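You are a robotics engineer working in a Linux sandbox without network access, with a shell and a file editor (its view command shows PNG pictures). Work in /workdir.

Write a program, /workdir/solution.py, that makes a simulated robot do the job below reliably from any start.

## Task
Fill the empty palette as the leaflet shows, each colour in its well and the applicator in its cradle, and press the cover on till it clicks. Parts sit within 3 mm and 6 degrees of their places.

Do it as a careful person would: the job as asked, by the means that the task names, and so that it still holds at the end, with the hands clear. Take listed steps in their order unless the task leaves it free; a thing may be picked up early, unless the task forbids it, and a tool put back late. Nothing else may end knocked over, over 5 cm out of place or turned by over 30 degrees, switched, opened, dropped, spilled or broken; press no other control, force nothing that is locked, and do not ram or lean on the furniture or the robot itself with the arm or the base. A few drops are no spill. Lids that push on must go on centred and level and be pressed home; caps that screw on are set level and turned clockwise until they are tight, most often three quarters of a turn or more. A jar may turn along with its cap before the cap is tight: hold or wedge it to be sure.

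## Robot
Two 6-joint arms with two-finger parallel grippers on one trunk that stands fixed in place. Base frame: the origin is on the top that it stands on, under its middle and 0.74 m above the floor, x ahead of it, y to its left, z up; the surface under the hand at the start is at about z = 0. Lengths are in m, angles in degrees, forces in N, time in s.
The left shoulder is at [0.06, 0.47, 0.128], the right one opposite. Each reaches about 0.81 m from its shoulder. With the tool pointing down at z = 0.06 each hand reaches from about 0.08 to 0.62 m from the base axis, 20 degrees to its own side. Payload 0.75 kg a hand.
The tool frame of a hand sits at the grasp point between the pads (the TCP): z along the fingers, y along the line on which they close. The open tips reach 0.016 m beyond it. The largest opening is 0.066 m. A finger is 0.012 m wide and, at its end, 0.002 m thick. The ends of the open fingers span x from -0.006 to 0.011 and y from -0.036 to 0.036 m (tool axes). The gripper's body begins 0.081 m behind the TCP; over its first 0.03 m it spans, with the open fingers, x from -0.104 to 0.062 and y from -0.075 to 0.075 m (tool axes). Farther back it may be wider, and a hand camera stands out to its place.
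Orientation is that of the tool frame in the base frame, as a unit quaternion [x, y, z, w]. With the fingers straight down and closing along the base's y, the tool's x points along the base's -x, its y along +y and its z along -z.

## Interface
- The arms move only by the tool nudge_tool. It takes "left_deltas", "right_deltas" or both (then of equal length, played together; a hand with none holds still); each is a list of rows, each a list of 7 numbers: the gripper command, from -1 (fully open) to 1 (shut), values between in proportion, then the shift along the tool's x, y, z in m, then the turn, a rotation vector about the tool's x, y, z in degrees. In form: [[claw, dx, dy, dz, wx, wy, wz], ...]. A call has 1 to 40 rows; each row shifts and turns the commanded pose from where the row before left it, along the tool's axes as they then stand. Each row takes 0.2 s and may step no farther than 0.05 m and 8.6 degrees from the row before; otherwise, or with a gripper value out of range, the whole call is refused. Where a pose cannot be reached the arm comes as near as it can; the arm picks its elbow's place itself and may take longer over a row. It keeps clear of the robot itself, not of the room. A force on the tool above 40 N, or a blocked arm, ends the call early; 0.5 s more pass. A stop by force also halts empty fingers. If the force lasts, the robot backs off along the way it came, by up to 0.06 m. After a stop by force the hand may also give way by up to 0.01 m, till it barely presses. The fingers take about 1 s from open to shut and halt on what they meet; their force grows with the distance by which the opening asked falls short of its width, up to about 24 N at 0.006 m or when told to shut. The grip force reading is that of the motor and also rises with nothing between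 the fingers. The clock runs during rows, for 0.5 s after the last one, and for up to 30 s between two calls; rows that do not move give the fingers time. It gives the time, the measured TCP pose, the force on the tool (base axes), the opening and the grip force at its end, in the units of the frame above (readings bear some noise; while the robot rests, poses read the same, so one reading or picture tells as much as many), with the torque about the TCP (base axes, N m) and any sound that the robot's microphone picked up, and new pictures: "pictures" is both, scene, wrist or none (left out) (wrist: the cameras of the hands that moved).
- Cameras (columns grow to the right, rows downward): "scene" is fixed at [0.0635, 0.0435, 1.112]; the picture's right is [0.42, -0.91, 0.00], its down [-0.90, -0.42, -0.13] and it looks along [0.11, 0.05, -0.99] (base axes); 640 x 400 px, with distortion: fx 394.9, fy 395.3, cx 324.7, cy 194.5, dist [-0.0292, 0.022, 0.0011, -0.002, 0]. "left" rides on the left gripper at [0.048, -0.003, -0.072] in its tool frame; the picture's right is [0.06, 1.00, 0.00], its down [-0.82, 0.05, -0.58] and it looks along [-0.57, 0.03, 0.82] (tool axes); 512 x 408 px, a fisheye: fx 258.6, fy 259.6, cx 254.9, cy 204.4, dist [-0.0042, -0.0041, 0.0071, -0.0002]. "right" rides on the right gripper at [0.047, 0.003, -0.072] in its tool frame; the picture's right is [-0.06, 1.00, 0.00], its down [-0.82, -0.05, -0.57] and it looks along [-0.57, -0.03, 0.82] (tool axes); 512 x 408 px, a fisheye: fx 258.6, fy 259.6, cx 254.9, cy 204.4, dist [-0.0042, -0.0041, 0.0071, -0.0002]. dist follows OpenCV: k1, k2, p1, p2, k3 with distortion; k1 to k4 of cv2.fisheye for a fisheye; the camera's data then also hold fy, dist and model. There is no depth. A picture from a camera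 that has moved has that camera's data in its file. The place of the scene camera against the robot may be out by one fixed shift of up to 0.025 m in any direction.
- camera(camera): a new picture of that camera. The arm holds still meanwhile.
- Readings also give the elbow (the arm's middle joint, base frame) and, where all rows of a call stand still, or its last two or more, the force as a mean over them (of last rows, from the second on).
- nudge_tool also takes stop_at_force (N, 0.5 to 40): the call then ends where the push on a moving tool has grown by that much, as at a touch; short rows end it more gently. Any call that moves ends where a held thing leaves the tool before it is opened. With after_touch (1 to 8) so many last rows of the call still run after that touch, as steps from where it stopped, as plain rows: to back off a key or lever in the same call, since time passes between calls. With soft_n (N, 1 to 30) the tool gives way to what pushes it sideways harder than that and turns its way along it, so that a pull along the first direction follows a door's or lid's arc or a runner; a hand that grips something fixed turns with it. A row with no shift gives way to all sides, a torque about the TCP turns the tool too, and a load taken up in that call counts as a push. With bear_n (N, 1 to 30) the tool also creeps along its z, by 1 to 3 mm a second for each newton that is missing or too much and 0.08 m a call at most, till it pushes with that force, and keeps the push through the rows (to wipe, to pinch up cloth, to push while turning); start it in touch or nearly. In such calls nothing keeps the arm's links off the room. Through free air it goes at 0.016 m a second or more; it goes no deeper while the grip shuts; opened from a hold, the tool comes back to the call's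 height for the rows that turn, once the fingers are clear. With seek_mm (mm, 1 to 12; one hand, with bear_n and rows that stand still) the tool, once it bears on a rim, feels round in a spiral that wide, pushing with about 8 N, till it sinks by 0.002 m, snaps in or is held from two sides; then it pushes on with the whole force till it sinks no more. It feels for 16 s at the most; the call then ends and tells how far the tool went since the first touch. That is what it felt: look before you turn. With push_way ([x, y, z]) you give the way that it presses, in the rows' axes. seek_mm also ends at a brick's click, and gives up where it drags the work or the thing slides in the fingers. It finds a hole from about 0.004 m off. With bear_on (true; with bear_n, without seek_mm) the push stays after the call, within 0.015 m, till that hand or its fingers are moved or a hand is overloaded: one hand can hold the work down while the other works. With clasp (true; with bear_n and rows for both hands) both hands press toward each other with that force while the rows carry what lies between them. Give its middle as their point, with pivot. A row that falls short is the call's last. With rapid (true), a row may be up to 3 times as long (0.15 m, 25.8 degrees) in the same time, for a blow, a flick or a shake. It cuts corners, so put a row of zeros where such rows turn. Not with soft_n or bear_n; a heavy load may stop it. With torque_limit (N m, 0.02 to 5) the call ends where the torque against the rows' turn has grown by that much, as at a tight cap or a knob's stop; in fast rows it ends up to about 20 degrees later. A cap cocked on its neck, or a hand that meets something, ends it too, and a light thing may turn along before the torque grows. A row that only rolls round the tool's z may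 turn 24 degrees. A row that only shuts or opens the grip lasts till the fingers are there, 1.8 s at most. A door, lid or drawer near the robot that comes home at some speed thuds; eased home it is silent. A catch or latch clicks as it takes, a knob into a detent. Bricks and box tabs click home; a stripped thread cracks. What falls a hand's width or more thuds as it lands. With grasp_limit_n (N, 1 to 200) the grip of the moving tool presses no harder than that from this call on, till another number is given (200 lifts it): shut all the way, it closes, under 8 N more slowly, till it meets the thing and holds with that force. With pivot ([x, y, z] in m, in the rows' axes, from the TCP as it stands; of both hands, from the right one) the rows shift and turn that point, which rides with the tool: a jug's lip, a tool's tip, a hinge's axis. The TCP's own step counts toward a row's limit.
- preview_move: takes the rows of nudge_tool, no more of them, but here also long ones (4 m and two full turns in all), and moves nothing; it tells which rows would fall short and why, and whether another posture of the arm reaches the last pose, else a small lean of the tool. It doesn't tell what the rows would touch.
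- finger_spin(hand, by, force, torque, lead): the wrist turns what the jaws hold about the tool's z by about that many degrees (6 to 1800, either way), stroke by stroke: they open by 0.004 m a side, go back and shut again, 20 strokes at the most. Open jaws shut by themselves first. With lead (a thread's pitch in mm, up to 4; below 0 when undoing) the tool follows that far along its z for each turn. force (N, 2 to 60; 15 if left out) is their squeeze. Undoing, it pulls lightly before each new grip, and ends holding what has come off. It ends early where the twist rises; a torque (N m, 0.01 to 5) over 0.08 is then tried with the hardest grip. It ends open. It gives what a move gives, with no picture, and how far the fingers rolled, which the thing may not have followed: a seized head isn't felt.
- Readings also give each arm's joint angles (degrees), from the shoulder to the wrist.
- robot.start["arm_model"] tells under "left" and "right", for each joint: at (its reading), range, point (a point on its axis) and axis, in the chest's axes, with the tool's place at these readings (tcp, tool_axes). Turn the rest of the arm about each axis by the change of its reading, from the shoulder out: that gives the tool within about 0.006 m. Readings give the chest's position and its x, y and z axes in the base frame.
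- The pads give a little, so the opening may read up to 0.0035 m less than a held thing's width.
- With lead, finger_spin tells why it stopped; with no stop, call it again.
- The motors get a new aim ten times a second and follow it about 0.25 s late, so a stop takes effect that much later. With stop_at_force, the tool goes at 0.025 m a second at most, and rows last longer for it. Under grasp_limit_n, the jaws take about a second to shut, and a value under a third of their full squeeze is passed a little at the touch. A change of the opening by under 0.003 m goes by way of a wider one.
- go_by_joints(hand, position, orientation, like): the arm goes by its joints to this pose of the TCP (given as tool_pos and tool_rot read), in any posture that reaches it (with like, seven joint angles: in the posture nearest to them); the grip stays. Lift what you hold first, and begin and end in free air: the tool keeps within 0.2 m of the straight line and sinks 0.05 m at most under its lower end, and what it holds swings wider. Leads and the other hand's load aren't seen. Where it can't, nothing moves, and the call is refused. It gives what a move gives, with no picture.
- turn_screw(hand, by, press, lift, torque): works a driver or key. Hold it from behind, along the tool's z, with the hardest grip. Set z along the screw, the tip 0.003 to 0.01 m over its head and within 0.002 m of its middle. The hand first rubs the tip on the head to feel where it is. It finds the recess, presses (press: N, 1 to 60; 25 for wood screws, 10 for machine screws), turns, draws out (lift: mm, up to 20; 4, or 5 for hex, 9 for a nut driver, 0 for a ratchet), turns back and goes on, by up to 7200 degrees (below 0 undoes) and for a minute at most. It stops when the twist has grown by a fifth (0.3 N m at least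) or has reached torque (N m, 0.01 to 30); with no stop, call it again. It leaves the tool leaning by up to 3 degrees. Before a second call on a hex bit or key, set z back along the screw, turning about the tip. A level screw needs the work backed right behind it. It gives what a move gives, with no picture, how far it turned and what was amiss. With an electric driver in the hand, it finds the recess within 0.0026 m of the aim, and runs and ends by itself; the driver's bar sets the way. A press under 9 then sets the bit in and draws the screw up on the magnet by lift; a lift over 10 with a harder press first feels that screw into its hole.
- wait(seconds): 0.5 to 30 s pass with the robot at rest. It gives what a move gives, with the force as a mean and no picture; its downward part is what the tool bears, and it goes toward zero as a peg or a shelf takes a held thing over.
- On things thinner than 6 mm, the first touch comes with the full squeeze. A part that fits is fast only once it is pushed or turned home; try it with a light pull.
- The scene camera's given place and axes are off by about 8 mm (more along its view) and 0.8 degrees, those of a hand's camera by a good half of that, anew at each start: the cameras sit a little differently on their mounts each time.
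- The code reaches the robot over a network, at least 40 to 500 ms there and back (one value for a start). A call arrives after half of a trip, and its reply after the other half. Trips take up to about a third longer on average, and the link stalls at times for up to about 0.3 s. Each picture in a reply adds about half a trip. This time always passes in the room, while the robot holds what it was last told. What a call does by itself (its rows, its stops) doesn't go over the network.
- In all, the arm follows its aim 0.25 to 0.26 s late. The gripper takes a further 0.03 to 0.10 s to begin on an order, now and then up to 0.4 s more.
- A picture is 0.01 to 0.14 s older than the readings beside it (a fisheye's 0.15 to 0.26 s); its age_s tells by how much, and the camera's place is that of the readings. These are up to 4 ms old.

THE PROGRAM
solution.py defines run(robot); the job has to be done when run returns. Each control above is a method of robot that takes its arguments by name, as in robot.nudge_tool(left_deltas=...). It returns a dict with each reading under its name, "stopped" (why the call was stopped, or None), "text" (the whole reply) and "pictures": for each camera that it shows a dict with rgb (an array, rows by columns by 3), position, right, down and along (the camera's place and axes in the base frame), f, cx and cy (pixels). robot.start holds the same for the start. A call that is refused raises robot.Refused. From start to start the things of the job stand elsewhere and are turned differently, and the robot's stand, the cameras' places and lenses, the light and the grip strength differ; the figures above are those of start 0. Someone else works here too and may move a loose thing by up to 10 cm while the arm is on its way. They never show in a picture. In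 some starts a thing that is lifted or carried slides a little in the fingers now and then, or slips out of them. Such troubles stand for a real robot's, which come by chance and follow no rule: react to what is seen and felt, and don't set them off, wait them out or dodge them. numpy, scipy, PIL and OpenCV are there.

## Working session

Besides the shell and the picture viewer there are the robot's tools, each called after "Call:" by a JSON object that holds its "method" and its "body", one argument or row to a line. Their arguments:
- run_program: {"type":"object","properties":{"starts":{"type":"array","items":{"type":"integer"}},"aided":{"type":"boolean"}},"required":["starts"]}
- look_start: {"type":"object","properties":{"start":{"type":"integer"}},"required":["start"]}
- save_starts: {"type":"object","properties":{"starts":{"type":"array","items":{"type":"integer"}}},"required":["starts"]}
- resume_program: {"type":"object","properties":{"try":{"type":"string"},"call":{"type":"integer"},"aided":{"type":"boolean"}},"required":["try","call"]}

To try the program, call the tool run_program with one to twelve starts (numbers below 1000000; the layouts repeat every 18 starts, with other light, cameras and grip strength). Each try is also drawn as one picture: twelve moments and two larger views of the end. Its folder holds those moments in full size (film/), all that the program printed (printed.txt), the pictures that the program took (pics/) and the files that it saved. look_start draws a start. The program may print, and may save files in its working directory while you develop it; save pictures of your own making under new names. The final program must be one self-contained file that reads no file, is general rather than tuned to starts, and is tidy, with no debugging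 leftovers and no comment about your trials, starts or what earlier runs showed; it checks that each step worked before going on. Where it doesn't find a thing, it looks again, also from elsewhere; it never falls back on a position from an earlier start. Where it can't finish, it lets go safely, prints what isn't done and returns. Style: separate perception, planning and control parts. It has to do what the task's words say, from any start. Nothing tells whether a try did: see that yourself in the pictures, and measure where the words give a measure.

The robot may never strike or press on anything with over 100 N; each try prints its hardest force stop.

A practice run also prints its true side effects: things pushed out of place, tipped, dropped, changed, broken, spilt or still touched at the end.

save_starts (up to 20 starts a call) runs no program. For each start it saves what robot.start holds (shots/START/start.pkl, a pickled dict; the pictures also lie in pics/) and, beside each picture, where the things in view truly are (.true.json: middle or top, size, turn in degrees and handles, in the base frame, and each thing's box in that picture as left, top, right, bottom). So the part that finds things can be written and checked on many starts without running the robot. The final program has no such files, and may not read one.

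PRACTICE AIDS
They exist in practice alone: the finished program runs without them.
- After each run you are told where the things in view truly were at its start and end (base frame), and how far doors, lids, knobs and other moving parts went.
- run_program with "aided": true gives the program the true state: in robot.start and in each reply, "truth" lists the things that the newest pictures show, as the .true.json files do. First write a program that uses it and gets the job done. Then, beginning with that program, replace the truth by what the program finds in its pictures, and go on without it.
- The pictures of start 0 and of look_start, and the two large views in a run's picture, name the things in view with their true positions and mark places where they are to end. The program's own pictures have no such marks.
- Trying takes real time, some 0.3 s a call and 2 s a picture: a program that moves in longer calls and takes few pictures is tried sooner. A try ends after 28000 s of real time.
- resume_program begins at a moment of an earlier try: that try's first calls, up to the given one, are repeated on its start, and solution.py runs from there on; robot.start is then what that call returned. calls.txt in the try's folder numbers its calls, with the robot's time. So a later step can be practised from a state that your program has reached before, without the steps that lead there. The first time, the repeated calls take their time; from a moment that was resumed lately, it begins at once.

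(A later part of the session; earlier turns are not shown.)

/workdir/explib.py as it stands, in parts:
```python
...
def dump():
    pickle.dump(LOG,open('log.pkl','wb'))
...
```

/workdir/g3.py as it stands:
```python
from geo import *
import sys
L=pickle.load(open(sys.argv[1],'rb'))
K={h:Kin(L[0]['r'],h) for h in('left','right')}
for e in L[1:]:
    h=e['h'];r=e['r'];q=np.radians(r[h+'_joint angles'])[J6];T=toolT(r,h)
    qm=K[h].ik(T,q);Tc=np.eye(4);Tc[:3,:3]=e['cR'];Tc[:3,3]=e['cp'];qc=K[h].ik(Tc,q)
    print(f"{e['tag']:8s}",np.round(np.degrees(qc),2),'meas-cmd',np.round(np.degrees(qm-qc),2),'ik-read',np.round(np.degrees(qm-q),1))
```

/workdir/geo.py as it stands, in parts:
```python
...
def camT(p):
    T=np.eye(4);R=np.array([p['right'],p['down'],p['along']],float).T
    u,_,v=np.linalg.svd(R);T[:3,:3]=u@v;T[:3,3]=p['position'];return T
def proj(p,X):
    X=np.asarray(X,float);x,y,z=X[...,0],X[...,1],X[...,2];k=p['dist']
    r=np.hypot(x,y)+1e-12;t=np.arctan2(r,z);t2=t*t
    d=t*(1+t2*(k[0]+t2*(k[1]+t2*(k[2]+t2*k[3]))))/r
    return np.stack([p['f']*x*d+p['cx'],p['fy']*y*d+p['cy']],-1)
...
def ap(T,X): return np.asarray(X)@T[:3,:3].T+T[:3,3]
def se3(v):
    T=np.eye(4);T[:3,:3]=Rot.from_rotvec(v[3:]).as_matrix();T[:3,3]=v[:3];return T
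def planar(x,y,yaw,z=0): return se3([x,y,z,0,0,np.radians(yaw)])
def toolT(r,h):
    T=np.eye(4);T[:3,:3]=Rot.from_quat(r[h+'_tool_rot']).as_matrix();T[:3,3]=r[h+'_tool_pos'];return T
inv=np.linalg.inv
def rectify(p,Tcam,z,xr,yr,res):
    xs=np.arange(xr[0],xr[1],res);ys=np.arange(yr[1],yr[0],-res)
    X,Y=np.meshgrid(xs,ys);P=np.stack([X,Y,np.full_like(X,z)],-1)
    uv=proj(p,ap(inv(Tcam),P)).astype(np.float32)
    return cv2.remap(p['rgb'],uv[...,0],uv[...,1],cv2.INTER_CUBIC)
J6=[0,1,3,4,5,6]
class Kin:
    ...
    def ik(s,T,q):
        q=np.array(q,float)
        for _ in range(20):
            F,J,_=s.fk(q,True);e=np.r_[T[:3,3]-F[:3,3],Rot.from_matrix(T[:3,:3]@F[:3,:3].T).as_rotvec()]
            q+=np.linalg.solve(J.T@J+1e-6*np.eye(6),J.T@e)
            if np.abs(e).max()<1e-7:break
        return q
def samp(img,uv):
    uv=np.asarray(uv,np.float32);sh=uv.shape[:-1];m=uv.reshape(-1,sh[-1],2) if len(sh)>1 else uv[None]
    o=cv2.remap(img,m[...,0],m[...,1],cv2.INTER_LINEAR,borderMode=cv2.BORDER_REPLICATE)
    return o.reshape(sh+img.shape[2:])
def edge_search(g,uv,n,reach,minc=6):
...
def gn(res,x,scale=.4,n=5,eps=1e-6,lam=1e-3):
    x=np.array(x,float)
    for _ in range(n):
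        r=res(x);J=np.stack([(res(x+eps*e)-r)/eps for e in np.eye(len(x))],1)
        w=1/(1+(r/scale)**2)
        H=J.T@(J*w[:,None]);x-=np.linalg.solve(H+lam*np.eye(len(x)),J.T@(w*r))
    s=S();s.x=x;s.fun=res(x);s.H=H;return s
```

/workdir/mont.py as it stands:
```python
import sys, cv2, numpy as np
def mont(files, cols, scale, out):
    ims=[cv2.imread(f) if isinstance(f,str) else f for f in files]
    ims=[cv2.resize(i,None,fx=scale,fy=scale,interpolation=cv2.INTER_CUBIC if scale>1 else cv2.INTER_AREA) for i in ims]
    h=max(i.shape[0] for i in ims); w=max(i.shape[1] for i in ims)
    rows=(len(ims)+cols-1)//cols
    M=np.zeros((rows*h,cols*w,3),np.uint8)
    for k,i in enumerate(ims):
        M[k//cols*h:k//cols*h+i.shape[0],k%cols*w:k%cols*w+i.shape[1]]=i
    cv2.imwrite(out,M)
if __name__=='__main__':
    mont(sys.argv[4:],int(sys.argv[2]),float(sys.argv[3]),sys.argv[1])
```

Call:
{"method": "run_program", "body": {
  "starts": [1,12],
  "aided": true
}}

```text
start 1: the program ran to its end; ended at 140 s after 92 calls; force stops 0; side effects: none; picture: runs/004_start1/film.png
truly, at the start (base frame, m): empty palette middle [0.345, -0.068, 0.009], turned -90.0 degrees; cream eyeshadow pan middle [0.162, 0.004, 0.007], turned -140.0 degrees; yellow eyeshadow pan middle [0.376, 0.108, 0.011], turned 46.0 degrees; orange eyeshadow pan middle [0.241, 0.399, 0.007], turned -114.0 degrees; red eyeshadow pan middle [0.355, 0.386, 0.007], turned -5.0 degrees; pink eyeshadow pan middle [0.256, 0.248, 0.011], turned -180.0 degrees; purple eyeshadow pan middle [0.251, 0.119, 0.011], turned 145.0 degrees; blue eyeshadow pan middle [0.058, 0.177, 0.007], turned 65.0 degrees; teal eyeshadow pan middle [0.312, 0.291, 0.011], turned 176.0 degrees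; green eyeshadow pan middle [0.157, 0.361, 0.007], turned -143.0 degrees; brown eyeshadow pan middle [0.167, 0.163, 0.007], turned 180.0 degrees; grey eyeshadow pan middle [0.441, 0.173, 0.011], turned 47.0 degrees; black eyeshadow pan middle [0.516, 0.365, 0.007], turned 52.0 degrees; double-ended applicator middle [0.111, -0.231, 0.005], turned 61.0 degrees; clear palette cover middle [0.385, -0.369, 0.024], turned -94.0 degrees; palette cover tray middle [0.357, -0.368, 0.005], turned -94.0 degrees
truly, at the end (base frame, m): empty palette middle [0.345, -0.068, 0.009], turned -90.0 degrees; cream eyeshadow pan middle [0.162, 0.004, 0.007], turned -140.0 degrees; yellow eyeshadow pan middle [0.376, 0.108, 0.011], turned 46.0 degrees; orange eyeshadow pan middle [0.241, 0.399, 0.007], turned -114.0 degrees; red eyeshadow pan middle [0.355, 0.386, 0.007], turned -5.0 degrees; pink eyeshadow pan middle [0.256, 0.248, 0.011], turned -180.0 degrees; purple eyeshadow pan middle [0.251, 0.119, 0.011], turned 145.0 degrees; blue eyeshadow pan middle [0.058, 0.177, 0.007], turned 65.0 degrees; teal eyeshadow pan middle [0.312, 0.291, 0.011], turned 176.0 degrees; green eyeshadow pan middle [0.157, 0.361, 0.007], turned -143.0 degrees; brown eyeshadow pan middle [0.167, 0.163, 0.007], turned 180.0 degrees; grey eyeshadow pan middle [0.441, 0.173, 0.011], turned 47.0 degrees; black eyeshadow pan middle [0.516, 0.365, 0.007], turned 52.0 degrees; double-ended applicator middle [0.111, -0.231, 0.005], turned 61.0 degrees; clear palette cover middle [0.385, -0.369, 0.024], turned -94.0 degrees; palette cover tray middle [0.357, -0.368, 0.005], turned -94.0 degrees
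 -0.8, -2.5] op 0.0661 None
hold right t 119.9 cmd [ 0.2932 -0.0414  0.0824] err mm [  2.7  -6.3 -16.1] rot [-2.2  0.5 -0. ] F [0.2, -0.8, -2.0] op 0.0661 None
hold right t 120.7 cmd [ 0.2932 -0.0414  0.0824] err mm [  2.7  -6.1 -15.8] rot [-2.1  0.4 -0. ] F [-0.5, -1.1, -1.5] op 0.0661 None
big right t 121.8 cmd [ 0.3351 -0.0674  0.0867] err mm [  0.9  -5.2 -15.7] rot [-2.3  0.6 -0.4] F [0.2, -0.7, -2.0] op 0.0661 None
hold right t 122.6 cmd [ 0.3351 -0.0674  0.0867] err mm [  0.8  -5.  -15.2] rot [-2.2  0.5 -0.4] F [-0.2, 0.1, -2.8] op 0.0661 None
hold right t 123.5 cmd [ 0.3351 -0.0674  0.0867] err mm [  0.9  -4.9 -14.8] rot [-2.2  0.5 -0.4] F [-0.2, 0.1, -1.8] op 0.0661 None
hold right t 124.3 cmd [ 0.3351 -0.0674  0.0867] err mm [  0.9  -4.8 -14.5] rot [-2.1  0.6 -0.4] F [0.7, 0.5, -0.5] op 0.0661 None
small right t 125.3 cmd [ 0.3314 -0.0699  0.0881] err mm [  4.2  -2.8 -10.7] rot [-1.6  0.2 -0.4] F [2.3, 5.1, -0.4] op 0.0661 None
small right t 126.3 cmd [ 0.3319 -0.0726  0.0917] err mm [  3.   -1.1 -10.6] rot [-1.5  0.1 -0.4] F [2.5, 4.0, -0.3] op 0.0661 None
small right t 127.3 cmd [ 0.3292 -0.0725  0.0889] err mm [ 4.  -3.1 -9.9] rot [-1.7  0.3 -0.3] F [2.9, 3.6, -0.2] op 0.0661 None
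small right t 128.3 cmd [ 0.3309 -0.0743  0.0859] err mm [ 2.3 -1.5 -8.6] rot [-1.5  0.1 -0.3] F [2.5, 3.8, -0.1] op 0.0661 None
small right t 129.3 cmd [ 0.3273 -0.0769  0.0835] err mm [ 3.5 -2.4 -9.1] rot [-1.6  0.2 -0.3] F [3.0, 4.1, -0.1] op 0.0661 None
small right t 130.3 cmd [ 0.3276 -0.0773  0.0871] err mm [ 2.9 -2.5 -9.6] rot [-1.6  0.1 -0.3] F [2.3, 3.9, -0.8] op 0.0661 None
small right t 131.3 cmd [ 0.3312 -0.075   0.0885] err mm [-0.6 -4.5 -8.2] rot [-1.6  0.2 -0.3] F [-2.1, -1.9, -1.7] op 0.0661 None
small right t 132.3 cmd [ 0.334  -0.0714  0.0847] err mm [-0.2 -3.5 -2.2] rot [-1.1 -0.2 -0.3] F [-3.5, -3.7, -0.4] op 0.0661 None
small right t 133.4 cmd [ 0.3309 -0.0726  0.0814] err mm [ 3.5 -1.5 -0.2] rot [-0.6 -0.5 -0.2] F [-0.5, 1.8, 1.9] op 0.0661 None
small right t 134.4 cmd [ 0.3317 -0.0745  0.0795] err mm [ 2.1 -0.2 -0.1] rot [-0.6 -0.5 -0.2] F [0.7, 2.1, 1.2] op 0.0661 None
small right t 135.4 cmd [ 0.33   -0.0777  0.0815] err mm [ 1.7 -0.2 -6.4] rot [-1.4 -0.1 -0.1] F [2.8, 3.3, 0.5] op 0.0661 None
small right t 136.4 cmd [ 0.3312 -0.0768  0.0777] err mm [ 1.4 -0.1 -3. ] rot [-1.1 -0.2 -0.1] F [1.2, 2.2, 1.2] op 0.0661 None
park right t 139.8 cmd [ 0.3    -0.4465  0.25  ] err mm [-0.9  0.3 -5.1] rot [0.  0.7 0. ] F [0.7, -0.2, -1.5] op 0.0661 None

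start 12: the program ran to its end; ended at 159 s after 92 calls; force stops 0; side effects: none; picture: runs/004_start12/film.png
truly, at the start (base frame, m): empty palette middle [0.384, -0.049, 0.009], turned 178.0 degrees; cream eyeshadow pan middle [0.481, 0.329, 0.007], turned 176.0 degrees; yellow eyeshadow pan middle [0.587, 0.204, 0.007], turned 179.0 degrees; orange eyeshadow pan middle [0.322, 0.278, 0.011], turned -53.0 degrees; red eyeshadow pan middle [0.245, 0.166, 0.011], turned 67.0 degrees; pink eyeshadow pan middle [0.227, 0.042, 0.007], turned -27.0 degrees; purple eyeshadow pan middle [0.411, 0.154, 0.011], turned -63.0 degrees; blue eyeshadow pan middle [0.399, 0.365, 0.007], turned 35.0 degrees; teal eyeshadow pan middle [0.263, 0.221, 0.011], turned 27.0 degrees; green eyeshadow pan middle [0.264, 0.356, 0.007], turned -68.0 degrees; brown eyeshadow pan middle [0.172, 0.143, 0.007], turned 137.0 degrees; grey eyeshadow pan middle [0.079, 0.22, 0.007], turned 60.0 degrees; black eyeshadow pan middle [0.066, 0.143, 0.007], turned -55.0 degrees; double-ended applicator middle [0.195, -0.109, 0.005], turned 48.0 degrees; clear palette cover middle [0.362, -0.345, 0.024], turned -83.0 degrees; white eyeshadow pan middle [0.317, 0.164, 0.011], turned 90.0 degrees
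truly, at the end (base frame, m): empty palette middle [0.384, -0.049, 0.009], turned 178.0 degrees; cream eyeshadow pan middle [0.481, 0.329, 0.007], turned 176.0 degrees; yellow eyeshadow pan middle [0.587, 0.204, 0.007], turned 179.0 degrees; orange eyeshadow pan middle [0.322, 0.278, 0.011], turned -53.0 degrees; red eyeshadow pan middle [0.245, 0.166, 0.011], turned 67.0 degrees; pink eyeshadow pan middle [0.227, 0.042, 0.007], turned -27.0 degrees; purple eyeshadow pan middle [0.411, 0.154, 0.011], turned -63.0 degrees; blue eyeshadow pan middle [0.399, 0.365, 0.007], turned 35.0 degrees; teal eyeshadow pan middle [0.263, 0.221, 0.011], turned 27.0 degrees; green eyeshadow pan middle [0.264, 0.356, 0.007], turned -68.0 degrees; brown eyeshadow pan middle [0.172, 0.143, 0.007], turned 137.0 degrees; grey eyeshadow pan middle [0.079, 0.22, 0.007], turned 60.0 degrees; black eyeshadow pan middle [0.066, 0.143, 0.007], turned -55.0 degrees; double-ended applicator middle [0.195, -0.109, 0.005], turned 48.0 degrees; clear palette cover middle [0.362, -0.345, 0.024], turned -83.0 degrees; palette cover tray middle [0.334, -0.349, 0.005], turned -83.0 degrees
0.  -1.2 -9.6] rot [-1.3  0.7 -0.1] F [0.3, -0.3, -1.0] op 0.066 None
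hold right t 136.4 cmd [ 0.3312 -0.0217  0.0824] err mm [ 0.1 -1.  -9.2] rot [-1.3  0.7 -0.1] F [1.2, -0.5, -1.7] op 0.066 None
hold right t 137.3 cmd [ 0.3312 -0.0217  0.0824] err mm [-0.  -0.8 -8.9] rot [-1.1  0.6 -0.1] F [0.7, 0.4, -1.6] op 0.066 None
big right t 138.5 cmd [ 0.3732 -0.0477  0.0867] err mm [ -1.   -2.6 -11.6] rot [-1.   0.8 -0.4] F [2.1, 1.6, -1.7] op 0.066 None
hold right t 139.5 cmd [ 0.3732 -0.0477  0.0867] err mm [ -1.1  -2.5 -11.3] rot [-1.   0.9 -0.3] F [1.5, 2.6, -1.5] op 0.066 None
hold right t 140.4 cmd [ 0.3732 -0.0477  0.0867] err mm [ -1.   -2.3 -11.2] rot [-0.9  0.8 -0.3] F [0.9, 1.5, -1.0] op 0.066 None
hold right t 141.4 cmd [ 0.3732 -0.0477  0.0867] err mm [ -0.9  -2.2 -10.9] rot [-0.9  0.8 -0.3] F [0.6, 2.5, -1.0] op 0.066 None
small right t 142.6 cmd [ 0.3694 -0.0502  0.0881] err mm [ 1.2 -1.9 -9. ] rot [-0.7  0.6 -0.3] F [3.2, 3.9, -0.3] op 0.066 None
small right t 143.8 cmd [ 0.37   -0.0529  0.0917] err mm [-0.6 -0.3 -8.7] rot [-0.7  0.7 -0.3] F [2.2, 3.0, -0.9] op 0.066 None
small right t 145.0 cmd [ 0.3672 -0.0528  0.0889] err mm [ 1.7 -1.6 -7.1] rot [-0.7  0.6 -0.3] F [3.5, 4.7, -0.5] op 0.066 None
small right t 146.1 cmd [ 0.369  -0.0546  0.0859] err mm [-0.4  0.3 -5.6] rot [-0.5  0.5 -0.3] F [3.3, 4.3, 0.1] op 0.066 None
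small right t 147.3 cmd [ 0.3653 -0.0572  0.0835] err mm [ 0.6 -0.8 -6.2] rot [-0.6  0.6 -0.3] F [3.1, 3.9, 0.1] op 0.066 None
small right t 148.5 cmd [ 0.3656 -0.0576  0.0871] err mm [-0.3 -1.1 -9.4] rot [-0.8  0.8 -0.3] F [2.1, 2.1, -0.8] op 0.066 None
small right t 149.7 cmd [ 0.3693 -0.0553  0.0885] err mm [-2.4 -1.6 -5.2] rot [-0.6  0.6 -0.3] F [-1.8, -2.1, -1.2] op 0.066 None
small right t 150.8 cmd [ 0.372  -0.0517  0.0847] err mm [-2.3 -1.   1.8] rot [ 0.   0.2 -0.3] F [-3.3, -3.4, 0.3] op 0.066 None
small right t 152.0 cmd [ 0.369  -0.0529  0.0814] err mm [1.6 1.3 4.5] rot [ 0.3 -0.2 -0.3] F [0.2, 1.0, 1.6] op 0.066 None
small right t 153.2 cmd [ 0.3698 -0.0548  0.0795] err mm [-0.6  1.4  1.9] rot [ 0.1 -0.  -0.2] F [2.1, 1.7, 1.2] op 0.066 None
small right t 154.3 cmd [ 0.3681 -0.058   0.0815] err mm [-1.4  1.  -5.7] rot [-0.5  0.5 -0.2] F [3.3, 4.5, -0.5] op 0.066 None
small right t 155.5 cmd [ 0.3693 -0.0571  0.0777] err mm [-1.9  0.6 -1.8] rot [-0.3  0.4 -0.1] F [1.6, 1.8, 0.4] op 0.066 None
park right t 159.3 cmd [ 0.3    -0.4465  0.25  ] err mm [-2.7  0.4 -6. ] rot [1.1 0.9 0. ] F [0.4, -0.5, -1.1] op 0.066 None
```

```bash
cd /workdir; ls runs; python3 g3.py runs/*4_start1/log.pkl | cut -d'i' -f1-9 | sed 's/ik-read.*//' | grep -v survey
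```

```text
002_start1
003_start0
004_start1
004_start12
         [  4.78 -22.23 108.16   0.01  94.12   4.73] meas-cmd [-0.13  0.37 -0.24 -0.15 -0.58 -0.14] 
pal      [59.84 48.75 34.64 -0.63 94.58 17.3 ] meas-cmd [ 0.25  1.98 -3.12 -0.22  2.12  0.17] 
pal      [60.18 51.08 31.98 -0.1  96.59 15.34] meas-cmd [-0.11  2.04 -2.96 -0.4   1.42  0.31] 
pal      [64.1  48.3  39.09 -0.57 90.73 16.97] meas-cmd [ 0.    2.51 -1.87 -0.23  1.37 -0.33] 
pal      [ 56.29  36.28  62.61   5.18  67.32 -20.65] meas-cmd [ 0.1   1.86 -1.14 -0.52  1.1   0.7 ] 
pal      [64.81 41.95 53.6  -1.3  76.85  9.66] meas-cmd [ 0.03  0.4  -0.18 -0.39  0.63 -0.41] 
pal      [65.16 42.91 38.84 -3.23 91.06 23.92] meas-cmd [-0.25  1.46 -2.12  0.01  1.6  -0.69] 
pal      [ 60.29  37.48  54.75   5.    76.23 -23.68] meas-cmd [ 0.33  2.11 -1.26 -0.61  0.75  0.55] 
pal      [ 61.36  38.45  49.02   5.15  81.95 -26.13] meas-cmd [-0.18  0.97 -0.03 -0.39  0.54  0.69] 
pal      [63.99 36.23 52.52 -2.45 78.37 10.81] meas-cmd [-0.24  1.85 -0.51 -0.25  0.39 -0.5 ] 
pal      [64.33 47.25 33.95 -2.1  95.18 29.76] meas-cmd [-0.18  0.94 -1.12 -0.49  1.08 -0.44] 
pal      [63.24 37.3  62.85 -2.89 66.77 12.34] meas-cmd [ 0.15  1.47 -0.31 -0.15  0.42  0.3 ] 
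pal      [ 60.42  36.6   50.79   4.34  80.09 -19.3 ] meas-cmd [ 0.06  1.35 -0.11 -0.29  0.68  0.45] 
big      [61.36 45.29 44.39  0.06 85.36 -0.78] meas-cmd [-0.38  0.15  0.3   0.06  0.39 -0.61] 
hold     [61.36 45.29 44.39  0.06 85.36 -0.78] meas-cmd [-0.37  0.26  0.04  0.05  0.54 -0.45] 
hold     [61.36 45.29 44.39  0.06 85.36 -0.78] meas-cmd [-0.37  0.29 -0.01  0.05  0.56 -0.44] 
hold     [61.36 45.29 44.39  0.06 85.36 -0.78] meas-cmd [-0.36  0.32 -0.09  0.05  0.61 -0.44] 
big      [64.24 36.76 65.74 -0.19 72.56  2.15] meas-cmd [-0.29  1.83 -0.93  0.02  0.67 -0.63] 
hold     [64.24 36.76 65.74 -0.19 72.56  2.15] meas-cmd [-0.3   1.66 -0.53  0.02  0.43 -0.54] 
hold     [64.24 36.76 65.74 -0.19 72.56  2.15] meas-cmd [-0.3   1.65 -0.54  0.02  0.45 -0.54] 
hold     [64.24 36.76 65.74 -0.19 72.56  2.15] meas-cmd [-0.29  1.62 -0.5   0.02  0.44 -0.53] 
big      [61.79 42.67 54.15  0.03 78.23 -0.36] meas-cmd [-0.1   0.05  0.66 -0.23  0.14  0.12] 
hold     [61.79 42.67 54.15  0.03 78.23 -0.36] meas-cmd [-0.1   0.17  0.41 -0.23  0.27  0.12] 
hold     [61.79 42.67 54.15  0.03 78.23 -0.36] meas-cmd [-0.1   0.19  0.36 -0.23  0.31  0.12] 
hold     [61.79 42.67 54.15  0.03 78.23 -0.36] meas-cmd [-0.12  0.23  0.28 -0.23  0.34  0.09] 
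big      [65.51 36.93 64.21 -0.3  73.92  3.44] meas-cmd [-0.22  2.   -1.05  0.05  0.61 -0.57] 
hold     [65.51 36.93 64.21 -0.3  73.92  3.44] meas-cmd [-0.19  1.87 -0.74 -0.11  0.39 -0.49] 
hold     [65.51 36.93 64.21 -0.3  73.92  3.44] meas-cmd [-0.18  1.84 -0.68 -0.11  0.37 -0.49] 
hold     [65.51 36.93 64.21 -0.3  73.92  3.44] meas-cmd [-0.19  1.82 -0.65 -0.11  0.37 -0.49] 
small    [65.77 36.46 65.23 -0.33 73.37  3.71] meas-cmd [-0.43  1.97 -0.98 -0.03  0.63 -0.49] 
small    [65.54 36.4  65.45 -0.31 73.21  3.47] meas-cmd [-0.16  1.92 -1.01 -0.12  0.62 -0.2 ] 
small    [65.19 36.34 65.06 -0.28 73.65  3.12] meas-cmd [ 0.15  1.94 -0.58 -0.19  0.33  0.22] 
small    [65.31 36.26 65.67 -0.29 73.12  3.24] meas-cmd [ 0.    1.99 -1.06 -0.07  0.69  0.04] 
small    [65.   37.16 64.47 -0.26 73.43  2.93] meas-cmd [ 0.23  0.96  0.05 -0.13  0.36  0.29] 
small    [65.43 37.13 64.1  -0.3  73.83  3.36] meas-cmd [-0.2   1.08  0.14 -0.06  0.41 -0.17] 
small    [65.41 37.96 62.82 -0.29 74.28  3.34] meas-cmd [-0.16  0.4  -0.08 -0.17  0.54 -0.1 ] 
small    [65.41 37.63 63.47 -0.3  73.95  3.34] meas-cmd [-0.17  0.69 -0.67 -0.13  0.69 -0.12] 
small    [65.22 37.05 64.16 -0.28 73.85  3.15] meas-cmd [ 0.02  1.38 -1.03 -0.15  0.77  0.07] 
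small    [65.35 37.08 64.31 -0.29 73.67  3.28] meas-cmd [-0.11  1.24 -0.85 -0.11  0.56 -0.06] 
small    [65.77 37.36 64.15 -0.33 73.55  3.7 ] meas-cmd [-0.34  1.03 -0.71 -0.14  0.54 -0.38] 
small    [65.98 37.5  63.77 -0.35 73.79  3.92] meas-cmd [-0.42  0.87 -0.33 -0.04  0.26 -0.49] 
park     [  5.57 -22.18 108.12   0.01  94.11   5.52] meas-cmd [ 0.24  0.14  1.05  0.46 -0.08  0.26] 
pal      [ 50.51  24.59  69.88   7.32  76.18 -38.32] meas-cmd [ 0.31  1.04 -0.41 -0.94  0.41  0.52] 
pal      [53.15 23.37 75.89  0.03 79.64 -1.61] meas-cmd [-0.24  1.57 -0.72 -0.5   0.15 -0.06] 
pal      [ 51.79  29.24  69.63   2.7   77.66 -37.63] meas-cmd [ 0.24  0.09  0.45 -0.86  0.2   0.24] 
pal      [50.19 22.96 71.88 -0.56 80.83  7.35] meas-cmd [ 0.22  1.41 -0.38 -0.48  0.27 -0.32] 
pal      [51.8  29.49 74.75 -0.62 72.39 10.16] meas-cmd [-0.28  0.23 -0.52 -0.79  0.53 -0.04] 
pal      [ 54.29  20.19  82.34   3.3   70.37 -24.57] meas-cmd [-0.08  1.25 -0.   -1.19 -0.14  0.9 ] 
pal      [ 52.53  26.69  79.89  10.64  68.18 -64.28] meas-cmd [ 0.32  0.11  0.53 -0.94  0.06  0.74] 
pal      [57.12 36.04 60.03 -0.   83.73  1.95] meas-cmd [-0.32  0.46 -0.04 -0.57  0.68 -0.07] 
pal      [48.9  23.6  74.56 -0.06 78.76  1.07] meas-cmd [-0.02  1.75 -0.91 -0.73  0.65  0.51] 
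pal      [58.06 24.95 68.94 -6.89 75.4  33.  ] meas-cmd [-0.24  0.28  0.81 -0.71  0.13 -0.09] 
pal      [ 54.31  26.81  76.05   0.19  76.85 -31.74] meas-cmd [ 0.3   0.1  -0.27 -0.75  0.27  0.56] 
pal      [59.05 28.55 77.76 -5.55 67.14 39.5 ] meas-cmd [-0.22  0.2  -0.32 -0.69  0.23 -0.02] 
big      [56.01 28.17 77.21 -0.12 69.68  1.33] meas-cmd [ 0.19  0.48  0.51 -1.16 -0.3   0.82] 
hold     [56.01 28.17 77.21 -0.12 69.68  1.33] meas-cmd [ 0.14  0.5   0.46 -0.81  0.07  0.5 ] 
hold     [56.01 28.17 77.21 -0.12 69.68  1.33] meas-cmd [ 0.14  0.52  0.41 -0.81  0.11  0.49] 
hold     [56.01 28.17 77.21 -0.12 69.68  1.33] meas-cmd [ 0.13  0.53  0.38 -0.81  0.13  0.48] 
big      [59.71 26.47 84.26 -0.48 64.34  5.19] meas-cmd [-0.27  1.41 -0.16 -0.68  0.33  0.01] 
hold     [59.71 26.47 84.26 -0.48 64.34  5.19] meas-cmd [-0.28  1.39 -0.1  -0.67  0.29 -0.01] 
hold     [59.71 26.47 84.26 -0.48 64.34  5.19] meas-cmd [-0.28  1.37 -0.08 -0.67  0.3  -0.01] 
hold     [59.71 26.47 84.26 -0.48 64.34  5.19] meas-cmd [-0.28  1.34 -0.04 -0.67  0.28 -0.01] 
big      [61.72 25.94 81.63 -0.65 67.52  7.23] meas-cmd [-0.41  1.66  0.63 -0.63 -0.12 -0.18] 
hold     [61.72 25.94 81.63 -0.65 67.52  7.23] meas-cmd [-0.33  1.58  0.57 -0.8   0.   -0.03] 
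hold     [61.72 25.94 81.63 -0.65 67.52  7.23] meas-cmd [-0.4   1.61  0.47 -0.62  0.09 -0.17] 
hold     [61.72 25.94 81.63 -0.65 67.52  7.23] meas-cmd [-0.36  1.56  0.49 -0.7   0.02 -0.1 ] 
big      [55.71 25.6  81.33 -0.09 68.12  1.03] meas-cmd [-0.07  1.7   0.23 -0.94  0.33  0.66] 
hold     [55.71 25.6  81.33 -0.09 68.12  1.03] meas-cmd [-0.07  1.59  0.32 -0.89  0.2   0.65] 
hold     [55.71 25.6  81.33 -0.09 68.12  1.03] meas-cmd [-0.07  1.59  0.24 -0.89  0.28  0.64] 
hold     [55.71 25.6  81.33 -0.09 68.12  1.03] meas-cmd [-0.11  1.55  0.25 -0.78  0.26  0.57] 
small    [55.91 24.73 82.47 -0.11 67.85  1.24] meas-cmd [-0.28  1.58 -0.52 -0.84  0.38  0.36] 
small    [55.67 24.16 82.69 -0.09 68.21  0.98] meas-cmd [-0.05  1.6  -0.55 -0.81  0.23  0.58] 
small    [55.95 24.04 83.44 -0.12 67.57  1.28] meas-cmd [-0.3   1.53 -0.59 -0.77  0.6   0.22] 
small    [55.65 24.12 83.9  -0.09 67.04  0.97] meas-cmd [-0.01  1.36 -0.55 -0.81  0.47  0.53] 
small    [55.84 23.5  85.4  -0.11 66.16  1.17] meas-cmd [-0.18  1.49 -0.66 -0.85  0.61  0.38] 
small    [55.78 23.24 85.08 -0.1  66.74  1.11] meas-cmd [-0.1   1.37 -0.35 -0.92  0.32  0.48] 
small    [55.58 23.9  83.73 -0.08 67.42  0.89] meas-cmd [ 0.09  0.65  0.52 -0.87  0.27  0.65] 
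small    [55.54 24.97 82.77 -0.08 67.31  0.86] meas-cmd [ 0.11  0.07  0.28 -0.84  0.42  0.65] 
small    [55.77 24.67 83.91 -0.1  66.47  1.1 ] meas-cmd [-0.12  0.31 -0.46 -0.84  0.42  0.37] 
small    [55.56 24.58 84.44 -0.08 66.04  0.88] meas-cmd [ 0.11  0.35 -0.56 -0.87  0.46  0.62] 
small    [55.51 23.79 85.33 -0.08 65.93  0.82] meas-cmd [ 0.19  1.23 -0.77 -0.95  0.62  0.63] 
small    [55.44 24.29 85.28 -0.07 65.49  0.76] meas-cmd [ 0.19  0.81 -0.75 -0.85  0.71  0.6 ] 
park     [  5.61 -22.18 108.12   0.01  94.11   5.56] meas-cmd [ 0.04  0.23  0.8   0.07 -0.34  0.04] 
```

```bash
cd /workdir; cat > trk.py <<'E'
from geo import *
ZT=0.012;ZD=0.0079;RD=0.01378;RW=0.0154
ang=np.linspace(0,2*np.pi,36,endpoint=False);U=np.c_[np.cos(ang),np.sin(ang),0*ang]
W=np.array([[(c-1.5)*0.046,0.0103+(1-r)*0.042,0] for r in range(3) for c in range(4)])
C=np.repeat(W,36,0);u=np.tile(U,(12,1))
def coarse(p,T):
    im=rectify(p,T,0.009,(-0.15,0.15),(-0.14,0.14),0.001).astype(np.float32).min(2)
    im=np.clip(im,np.percentile(im,50)*0.4,255)
    best=None
    for sc in (0.92,0.96,1,1.04,1.08):
      for yaw in (-3,0,3):
        t=np.ones((150,200),np.float32)
        for w in ap(planar(0,0,yaw),W)*sc: cv2.circle(t,(int(round(100+w[0]*1e3)),int(round(75-(w[1]-.01)*1e3))),14,0,-1)
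        m=cv2.matchTemplate(im,t,cv2.TM_CCOEFF_NORMED);_,v,_,l=cv2.minMaxLoc(m)
        if best is None or v>best[0]:best=(v,sc,yaw,(l[0]+100)/1e3-.15,.14-(l[1]+75)/1e3-.01)
    v,sc,yaw,x,y=best
    P=ap(planar(x,y,yaw),W*sc)+[0,0,.009];uv=proj(p,ap(inv(T),P))
    s=gn(lambda v:(proj(p,ap(inv(T@se3(v)),W+[0,0,.009]))-uv).ravel(),np.zeros(6),scale=100)
    return T@se3(s.x)
def track(p,T):
    gray=cv2.GaussianBlur(p['rgb'].astype(np.float32).mean(2),(0,0),0.6)
    th=np.percentile(gray,80)*.2
    fing=cv2.dilate(cv2.morphologyEx((gray<th).astype(np.uint8),cv2.MORPH_OPEN,np.ones((5,5),np.uint8)),np.ones((9,9),np.uint8)).astype(np.float32)
    D,Rn=C+u*RD+[0,0,ZD],C+u*RW+[0,0,ZT]
    for reach in (8,6,4,3,2,2):
        cam=T[:3,3]
        up=lambda P,z:P+(cam-P)*((z-P[:,2])/(cam[2]-P[:,2]))[:,None]
        rad=lambda P:np.linalg.norm((P-C)[:,:2],axis=1)
        vis=[rad(up(D,ZT))<RW-0.001, rad(up(Rn,ZD))<RD-0.0005]
        Q=[];UV=[];N=[]
        for P,v in zip((D,Rn),vis):
            Ti=inv(T);uv=proj(p,ap(Ti,P));t=proj(p,ap(Ti,P+1e-4*np.cross([0,0,1],u)))-uv;n=np.c_[t[:,1],-t[:,0]];n/=np.linalg.norm(n,axis=1)[:,None]
            n*=np.sign(((proj(p,ap(Ti,P+1e-4*u))-uv)*n).sum(1))[:,None]
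            off,ok,b=edge_search(gray,uv,n,reach)
            ok&=v&(samp(fing,uv)<.1)
            Q.append(P[ok]);UV.append((uv+off[:,None]*n)[ok]);N.append(n[ok])
        Q,UV,N=map(np.vstack,(Q,UV,N))
        s=gn(lambda v:((proj(p,ap(inv(T@se3(v)),Q))-UV)*N).sum(1),np.zeros(6),scale=reach/5,n=3)
        T=T@se3(s.x)
    return T,len(Q),np.median(np.abs(s.fun))
E
cat > g5.py <<'E'
from trk import *
import sys
D={}
for run in ('004_start1','004_start12'):
    L=pickle.load(open(f'runs/{run}/log.pkl','rb'))
    t=[t for t in L[0]['r']['truth'] if t['name']=='empty palette'][0];Tp=planar(*t['centre'][:2],t['yaw'])
    for h in('left','right'):
        K=Kin(L[0]['r'],h);out=[]
        for e in L[1:]:
            if e['tag']=='pal' and e['h']==h:
                r=e['r'];p=r['pictures'][h];T,n,m=track(p,coarse(p,inv(Tp)@camT(p)))
                Tt=toolT(r,h);X=inv(Tt)@camT(p);q=K.ik(Tt,np.radians(r[h+'_joint angles'])[J6]);qt=K.ik(Tp@T@inv(X),q)
                Tc=np.eye(4);Tc[:3,:3]=e['cR'];Tc[:3,3]=e['cp'];qc=K.ik(Tc,q)
                print(h,n,round(m,2),np.round(np.degrees(q)).astype(int),'tcp err',np.round((Tp@T@inv(X)-Tt)[:3,3]*1e3,1),'rot',np.round(np.degrees(Rot.from_matrix((Tp@T)[:3,:3]@camT(p)[:3,:3].T).as_rotvec()),1),'dq',np.round(np.degrees(qt-q),1),'q-qc',np.round(np.degrees(q-qc),1))
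                if m<.25:out.append((q,Tp@T,X,qc))
        D[run,h]=(K,out)
pickle.dump(D,open('D.pkl','wb'))
E
export OMP_NUM_THREADS=1 OPENBLAS_NUM_THREADS=1; time timeout 200 python3 g5.py | sed 's/  */ /g'
```

```text
left 119 0.36 [60 51 32 -1 97 17] tcp err [-7.7 0.2 13.5] rot [ 2.9 -1. 0.5] dq [ 1.5 4.1 -10.6 -2.4 8.5 1.2] q-qc [ 0.2 2. -3.1 -0.2 2.1 0.2]
left 103 0.35 [60 53 29 0 98 16] tcp err [-6.1 1.3 14.3] rot [ 2.6 -0.6 0.4] dq [ 1.1 5.3 -13.1 -1.9 9.8 0.9] q-qc [-0.1 2. -3. -0.4 1.4 0.3]
left 133 0.43 [64 51 37 -1 92 17] tcp err [-1.7 4.7 17.3] rot [ 2.3 2.3 -0.5] dq [ -0.4 3.9 -10.7 1. 9.9 -0.9] q-qc [ 0. 2.5 -1.9 -0.2 1.4 -0.3]
left 136 0.31 [ 56 38 61 5 68 -20] tcp err [ 2.9 6. 17.6] rot [ 2.6 3.4 -1. ] dq [-1.2 2.2 -7.7 1.5 9.7 -1.5] q-qc [ 0.1 1.9 -1.1 -0.5 1.1 0.7]
left 160 0.44 [65 42 53 -2 77 9] tcp err [-0.3 6.5 15.4] rot [ 2.1 2.7 -0.1] dq [-0.8 1.1 -5.1 1.6 7.1 -1.1] q-qc [ 0. 0.4 -0.2 -0.4 0.6 -0.4]
left 220 0.34 [65 44 37 -3 93 23] tcp err [14.2 12.9 16.3] rot [-1.1 7.9 -0.7] dq [ -4.7 4.5 -11.7 8.1 10. -3.5] q-qc [-0.3 1.5 -2.1 0. 1.6 -0.7]
left 151 0.48 [ 61 40 53 4 77 -23] tcp err [-0.8 6.9 12. ] rot [ 1.4 0.9 -0.3] dq [-0.4 -0.3 -1.9 0.2 3.9 -0.4] q-qc [ 0.3 2.1 -1.3 -0.6 0.8 0.5]
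left 186 0.41 [ 61 39 49 5 82 -25] tcp err [ 0.9 1.9 16.2] rot [2.7 2. 0.7] dq [ -0.3 4. -10.6 0.3 9.8 1.2] q-qc [-0.2 1. -0. -0.4 0.5 0.7]
left 219 0.51 [64 38 52 -3 79 10] tcp err [-4.8 12. 4. ] rot [-1.2 0.6 -0.5] dq [-0.5 -4.2 6.7 1.2 -3.3 -1. ] q-qc [-0.2 1.8 -0.5 -0.3 0.4 -0.5]
left 154 0.51 [64 48 33 -3 96 29] tcp err [-1.6 11.3 3.6] rot [-1.6 1.4 -1. ] dq [-1.1 -5.5 9.5 2.1 -4.8 -1.8] q-qc [-0.2 0.9 -1.1 -0.5 1.1 -0.4]
left 141 0.6 [63 39 63 -3 67 13] tcp err [ 0.1 6.8 15.3] rot [2.2 3.2 0.3] dq [-1. 0.7 -4.7 2.1 7.4 -1.3] q-qc [ 0.1 1.5 -0.3 -0.1 0.4 0.3]
left 165 0.56 [ 60 38 51 4 81 -19] tcp err [-0.9 6.9 10.7] rot [ 1.2 1. -0.7] dq [-0.4 -0.2 -1.9 0.5 3.7 -0.8] q-qc [ 0.1 1.4 -0.1 -0.3 0.7 0.5]
right 217 0.64 [ 51 26 69 6 77 -38] tcp err [ -3.9 -56.2 -6.1] rot [ 2.2 3.1 -0.7] dq [-5.9 -8.5 14.8 4.9 -4.8 -6.7] q-qc [ 0.3 1. -0.4 -0.9 0.4 0.5]
right 232 0.59 [53 25 75 0 80 -2] tcp err [-7.2 -9.4 -4.7] rot [ 2.9 3.1 -1. ] dq [-1.8 -2.5 4.9 4.3 -2.8 -1.7] q-qc [-0.2 1.6 -0.7 -0.5 0.1 -0.1]
right 188 0.62 [ 52 29 70 2 78 -37] tcp err [ -3.4 -54.2 -4.5] rot [1.5 3.7 0.1] dq [-5.6 -7.6 13.3 4.2 -4. -6.8] q-qc [ 0.2 0.1 0.4 -0.9 0.2 0.2]
right 274 0.36 [50 24 72 -1 81 7] tcp err [-5.6 5.4 1.1] rot [-2.3 3.9 -0.9] dq [ 0.3 3.4 -5.8 1.5 6.7 1. ] q-qc [ 0.2 1.4 -0.4 -0.5 0.3 -0.3]
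right 212 0.35 [52 30 74 -1 73 10] tcp err [-8.6 -0.8 0.8] rot [-1.1 2.6 -1.2] dq [ 0.2 0.5 -1. 1.4 3. 1.1] q-qc [-0.3 0.2 -0.5 -0.8 0.5 -0. ]
right 226 0.49 [ 54 21 82 2 70 -24] tcp err [ -4.1 -10.8 -4.9] rot [ 2.8 3.3 -1.1] dq [-2.3 -2. 4.3 4.8 -2.3 -2.6] q-qc [-0.1 1.3 -0. -1.2 -0.1 0.9]
right 167 0.31 [ 53 27 80 10 68 -64] tcp err [ -2.6 -49.7 2.2] rot [-1.9 2.5 -1.4] dq [-4. -5.8 8.9 1. 0.4 -2.9] q-qc [ 0.3 0.1 0.5 -0.9 0.1 0.7]
right 240 0.43 [57 36 60 -1 84 2] tcp err [-8.5 -1.7 -1.1] rot [-1.5 2.6 -0.9] dq [ 0.2 0.9 -1.2 1.3 3.1 0.9] q-qc [-0.3 0.5 -0. -0.6 0.7 -0.1]
right 228 0.54 [49 25 74 -1 79 2] tcp err [-7.8 -8.7 -6.1] rot [ 3.3 2.8 -0.8] dq [-1.8 -2.6 5.4 4.4 -3.3 -1.8] q-qc [-0. 1.7 -0.9 -0.7 0.6 0.5]
right 250 0.4 [58 25 70 -8 76 33] tcp err [-10.2 4.3 -4.9] rot [-2.3 1.9 -1. ] dq [ 1.2 2. -2.6 0.2 3.8 1.8] q-qc [-0.2 0.3 0.8 -0.7 0.1 -0.1]
right 256 0.35 [ 55 27 76 -1 77 -31] tcp err [-6.5 -3.4 1.4] rot [-1.3 2.8 -1.2] dq [-0.2 0.5 -1.1 1.5 3.3 0.6] q-qc [ 0.3 0.1 -0.3 -0.7 0.3 0.6]
right 147 0.46 [59 29 77 -6 67 39] tcp err [-8.4 -4.6 -5.6] rot [ 1.4 1.8 -1.8] dq [-0.3 -1.4 3.3 2.1 -2.2 1.1] q-qc [-0.2 0.2 -0.3 -0.7 0.2 -0. ]
left 241 0.39 [56 49 34 -1 95 17] tcp err [-1.9 4.3 -5.4] rot [-1.3 -0.8 0.2] dq [-0.1 -4.2 8.9 0. -6.2 0.2] q-qc [ 0.1 0.5 -0.1 -0.1 0.4 -0.1]
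left 237 0.32 [56 52 31 -1 98 16] tcp err [-1.6 3.8 -5. ] rot [-1.2 -0.8 0.4] dq [-0.1 -4.3 9.2 -0. -6.3 0.5] q-qc [-0.1 0.9 -1.1 -0.7 0.9 0.2]
left 176 0.46 [60 50 38 -1 91 17] tcp err [-2.2 -0.2 -2.7] rot [ 2.6 -0.9 0.8] dq [ 0.9 2.3 -3.8 -2.1 3.3 1.5] q-qc [-0.2 1.9 -0.6 -0.4 0.3 -0.4]
left 190 0.48 [ 52 38 62 4 68 -20] tcp err [-1.4 -3.7 0.9] rot [ 2.3 -2. 2.6] dq [ 1.7 0.9 -2. -4.1 1.6 5.1] q-qc [ 0.2 1.9 -1. -0.9 0.7 0.7]
left 161 0.46 [60 42 54 -2 77 9] tcp err [-1.1 -2.3 -0.4] rot [ 3.2 -0.5 2.2] dq [ 1. 3.1 -5.8 -2.3 5.4 3.1] q-qc [-0.2 0.3 0.2 -0.5 0.1 -0.1]
left 263 0.22 [61 44 38 -4 92 24] tcp err [-1.4 5.4 -2.9] rot [-1. 0.3 0.3] dq [-0.4 -3.1 6.2 0.8 -3.9 0.2] q-qc [-0.4 0.8 -0.8 -0.3 0.7 -0.3]
left 195 0.46 [ 57 40 54 4 77 -23] tcp err [-1.4 -2. -4.3] rot [-0.1 -2.1 1.6] dq [ 1. -0.9 2.5 -2.2 -3. 2.6] q-qc [ 0.3 2.1 -1.1 -0.9 0.5 0.6]
left 217 0.42 [ 57 40 50 5 82 -26] tcp err [-1.2 0.3 -5.9] rot [-1.4 -1.9 1. ] dq [ 0.5 -2.4 5.7 -1. -5.5 1.1] q-qc [-0.5 1.1 1. -0.4 -0.2 0.4]
left 252 0.32 [60 38 52 -3 79 11] tcp err [-1.4 2.5 -3.9] rot [-0.7 -0.7 0.8] dq [ 0.1 -1.6 3.7 -0.5 -3. 1.2] q-qc [-0.3 1.7 -0.7 -0.4 0.4 -0.3]
left 291 0.11 [60 49 32 -3 97 29] tcp err [-1.2 5.1 0.1] rot [-0.6 1.1 0.3] dq [-0.6 -2.3 4.3 1.3 -1.9 -0.1] q-qc [-0.2 1.4 -2.1 -0.5 1.6 -0.3]
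left 233 0.18 [59 39 61 -3 68 12] tcp err [ 0.9 3.4 -0.5] rot [-0.7 0.8 0.9] dq [-0.6 -0.7 1.3 1. -0.8 0.2] q-qc [ 0.1 2.1 -1.5 -0.4 1.1 0.2]
left 243 0.4 [ 57 38 50 3 81 -19] tcp err [-1.2 1.5 -5.7] rot [-1.4 -1.6 0.7] dq [ 0.3 -2.5 5.8 -0.7 -5.4 0.7] q-qc [ 0.2 1.5 -0.4 -0.8 0.7 0.1]
right 191 0.48 [ 49 33 54 7 82 -37] tcp err [ 2.1 -6.8 12. ] rot [ 2.8 4. -1.3] dq [-2.4 -0.4 -1.1 4.9 2.3 -0.5] q-qc [ 0.1 -0.5 -0. 0.1 -0. 0.2]
right 265 0.47 [50 33 62 1 85 -2] tcp err [-12.8 -2.4 13. ] rot [ 3.8 -0.3 -1.6] dq [ 0.1 -5.1 6.2 2.1 -4.2 1.4] q-qc [-0.5 0.7 0. 0.5 -0.1 -0.8]
right 236 0.47 [ 50 38 54 3 84 -37] tcp err [-0.6 -5.5 12.8] rot [ 2.9 3.6 -1.5] dq [-2. -1.3 0. 4.6 1.5 -0.5] q-qc [ 0.2 -0.7 0.9 0.2 -0.2 0.3]
right 241 0.5 [48 33 56 0 87 7] tcp err [-13.2 -6. 12.6] rot [ 4.9 0. -1. ] dq [-0.6 -6.4 8.6 3.3 -5.8 0.2] q-qc [ 0.1 1. -0.3 0.6 -0. -0.6]
right 225 0.32 [49 38 60 0 79 10] tcp err [-8.5 7. 14.6] rot [-1.3 2.1 -2.2] dq [ 1. 1.8 -6. 0.6 6.6 3.1] q-qc [-0.4 -0.7 0.1 0.5 -0.2 -0.8]
right 243 0.5 [ 52 29 70 3 75 -24] tcp err [-11.5 -6.8 13.1] rot [ 4.2 -0.3 -1.8] dq [-0.3 -5.5 6.9 2.4 -4.9 0.7] q-qc [-0.2 0.8 -0.1 0. -0.1 0.3]
right 182 0.61 [ 51 34 67 10 74 -63] tcp err [ 1.5 -9.1 13.2] rot [ 4.1 3.3 -2.4] dq [-2.7 -2.8 3.1 5.5 -0.9 -1.6] q-qc [ 0.2 -0.6 0.5 -0.1 0.1 0.3]
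right 270 0.1 [55 47 39 0 93 2] tcp err [-7.7 -2.4 19.5] rot [ 2.9 2.5 -1.4] dq [-0.9 -3.2 2.3 3.8 -0. 0.8] q-qc [-0.3 -0.1 -0.3 0.1 0.5 -0.2]
right 232 0.5 [47 34 59 0 85 2] tcp err [-2.1 2.4 12.5] rot [ 1.5 3.7 -1.3] dq [-1.1 1.3 -4.5 3.7 4.7 0.3] q-qc [ 0. 1.1 -0.3 0.2 0.1 0.3]
right 252 0.09 [56 34 54 -6 82 32] tcp err [-10. -1.1 17.8] rot [ 2.8 2.6 -1.6] dq [-0.5 -2.1 0.2 3.5 1.3 1.2] q-qc [ 0.1 -0.6 0.8 0.3 0.1 0.1]
right 237 0.5 [ 52 35 60 0 83 -31] tcp err [-12.1 -5.9 13.2] rot [ 4.3 -0.7 -1.8] dq [-0.1 -6.2 8.3 2.1 -5.9 1.3] q-qc [ 0.2 0.1 -1.4 0.2 0.7 0.5]
right 190 0.1 [56 36 65 -5 73 38] tcp err [-55.2 2.8 18. ] rot [ 2.7 2.5 -2.2] dq [ 4.2 -7.2 8.7 2.8 -2.1 6.1] q-qc [-0.4 -0.8 0.6 0.4 -0.1 -0.6]
real	0m3.366s
user	0m3.165s
sys	0m0.184s
```

```bash
cd /workdir; python3 - <<'E'
from geo import *
from mont import mont
ims=[]
for run in ('004_start1','004_start12'):
    L=pickle.load(open(f'runs/{run}/log.pkl','rb'))
    for h in('left','right'):
        E=[e for e in L[1:] if e['tag']=='pal' and e['h']==h]
        ims+=[cv2.rotate(E[k]['r']['pictures'][h]['rgb'][...,::-1].copy(),cv2.ROTATE_180) for k in (0,4)]
mont(ims,4,1,'v/a.png')
ims=[]
for run in ('004_start12',):
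    L=pickle.load(open(f'runs/{run}/log.pkl','rb'))
    ims+=[cv2.rotate(e['r']['pictures'][e['h']]['rgb'][...,::-1].copy(),cv2.ROTATE_180) for e in L[1:] if e['tag']=='survey']
mont(ims,3,1.2,'v/b.png')
E
```

```text
(no output)
```

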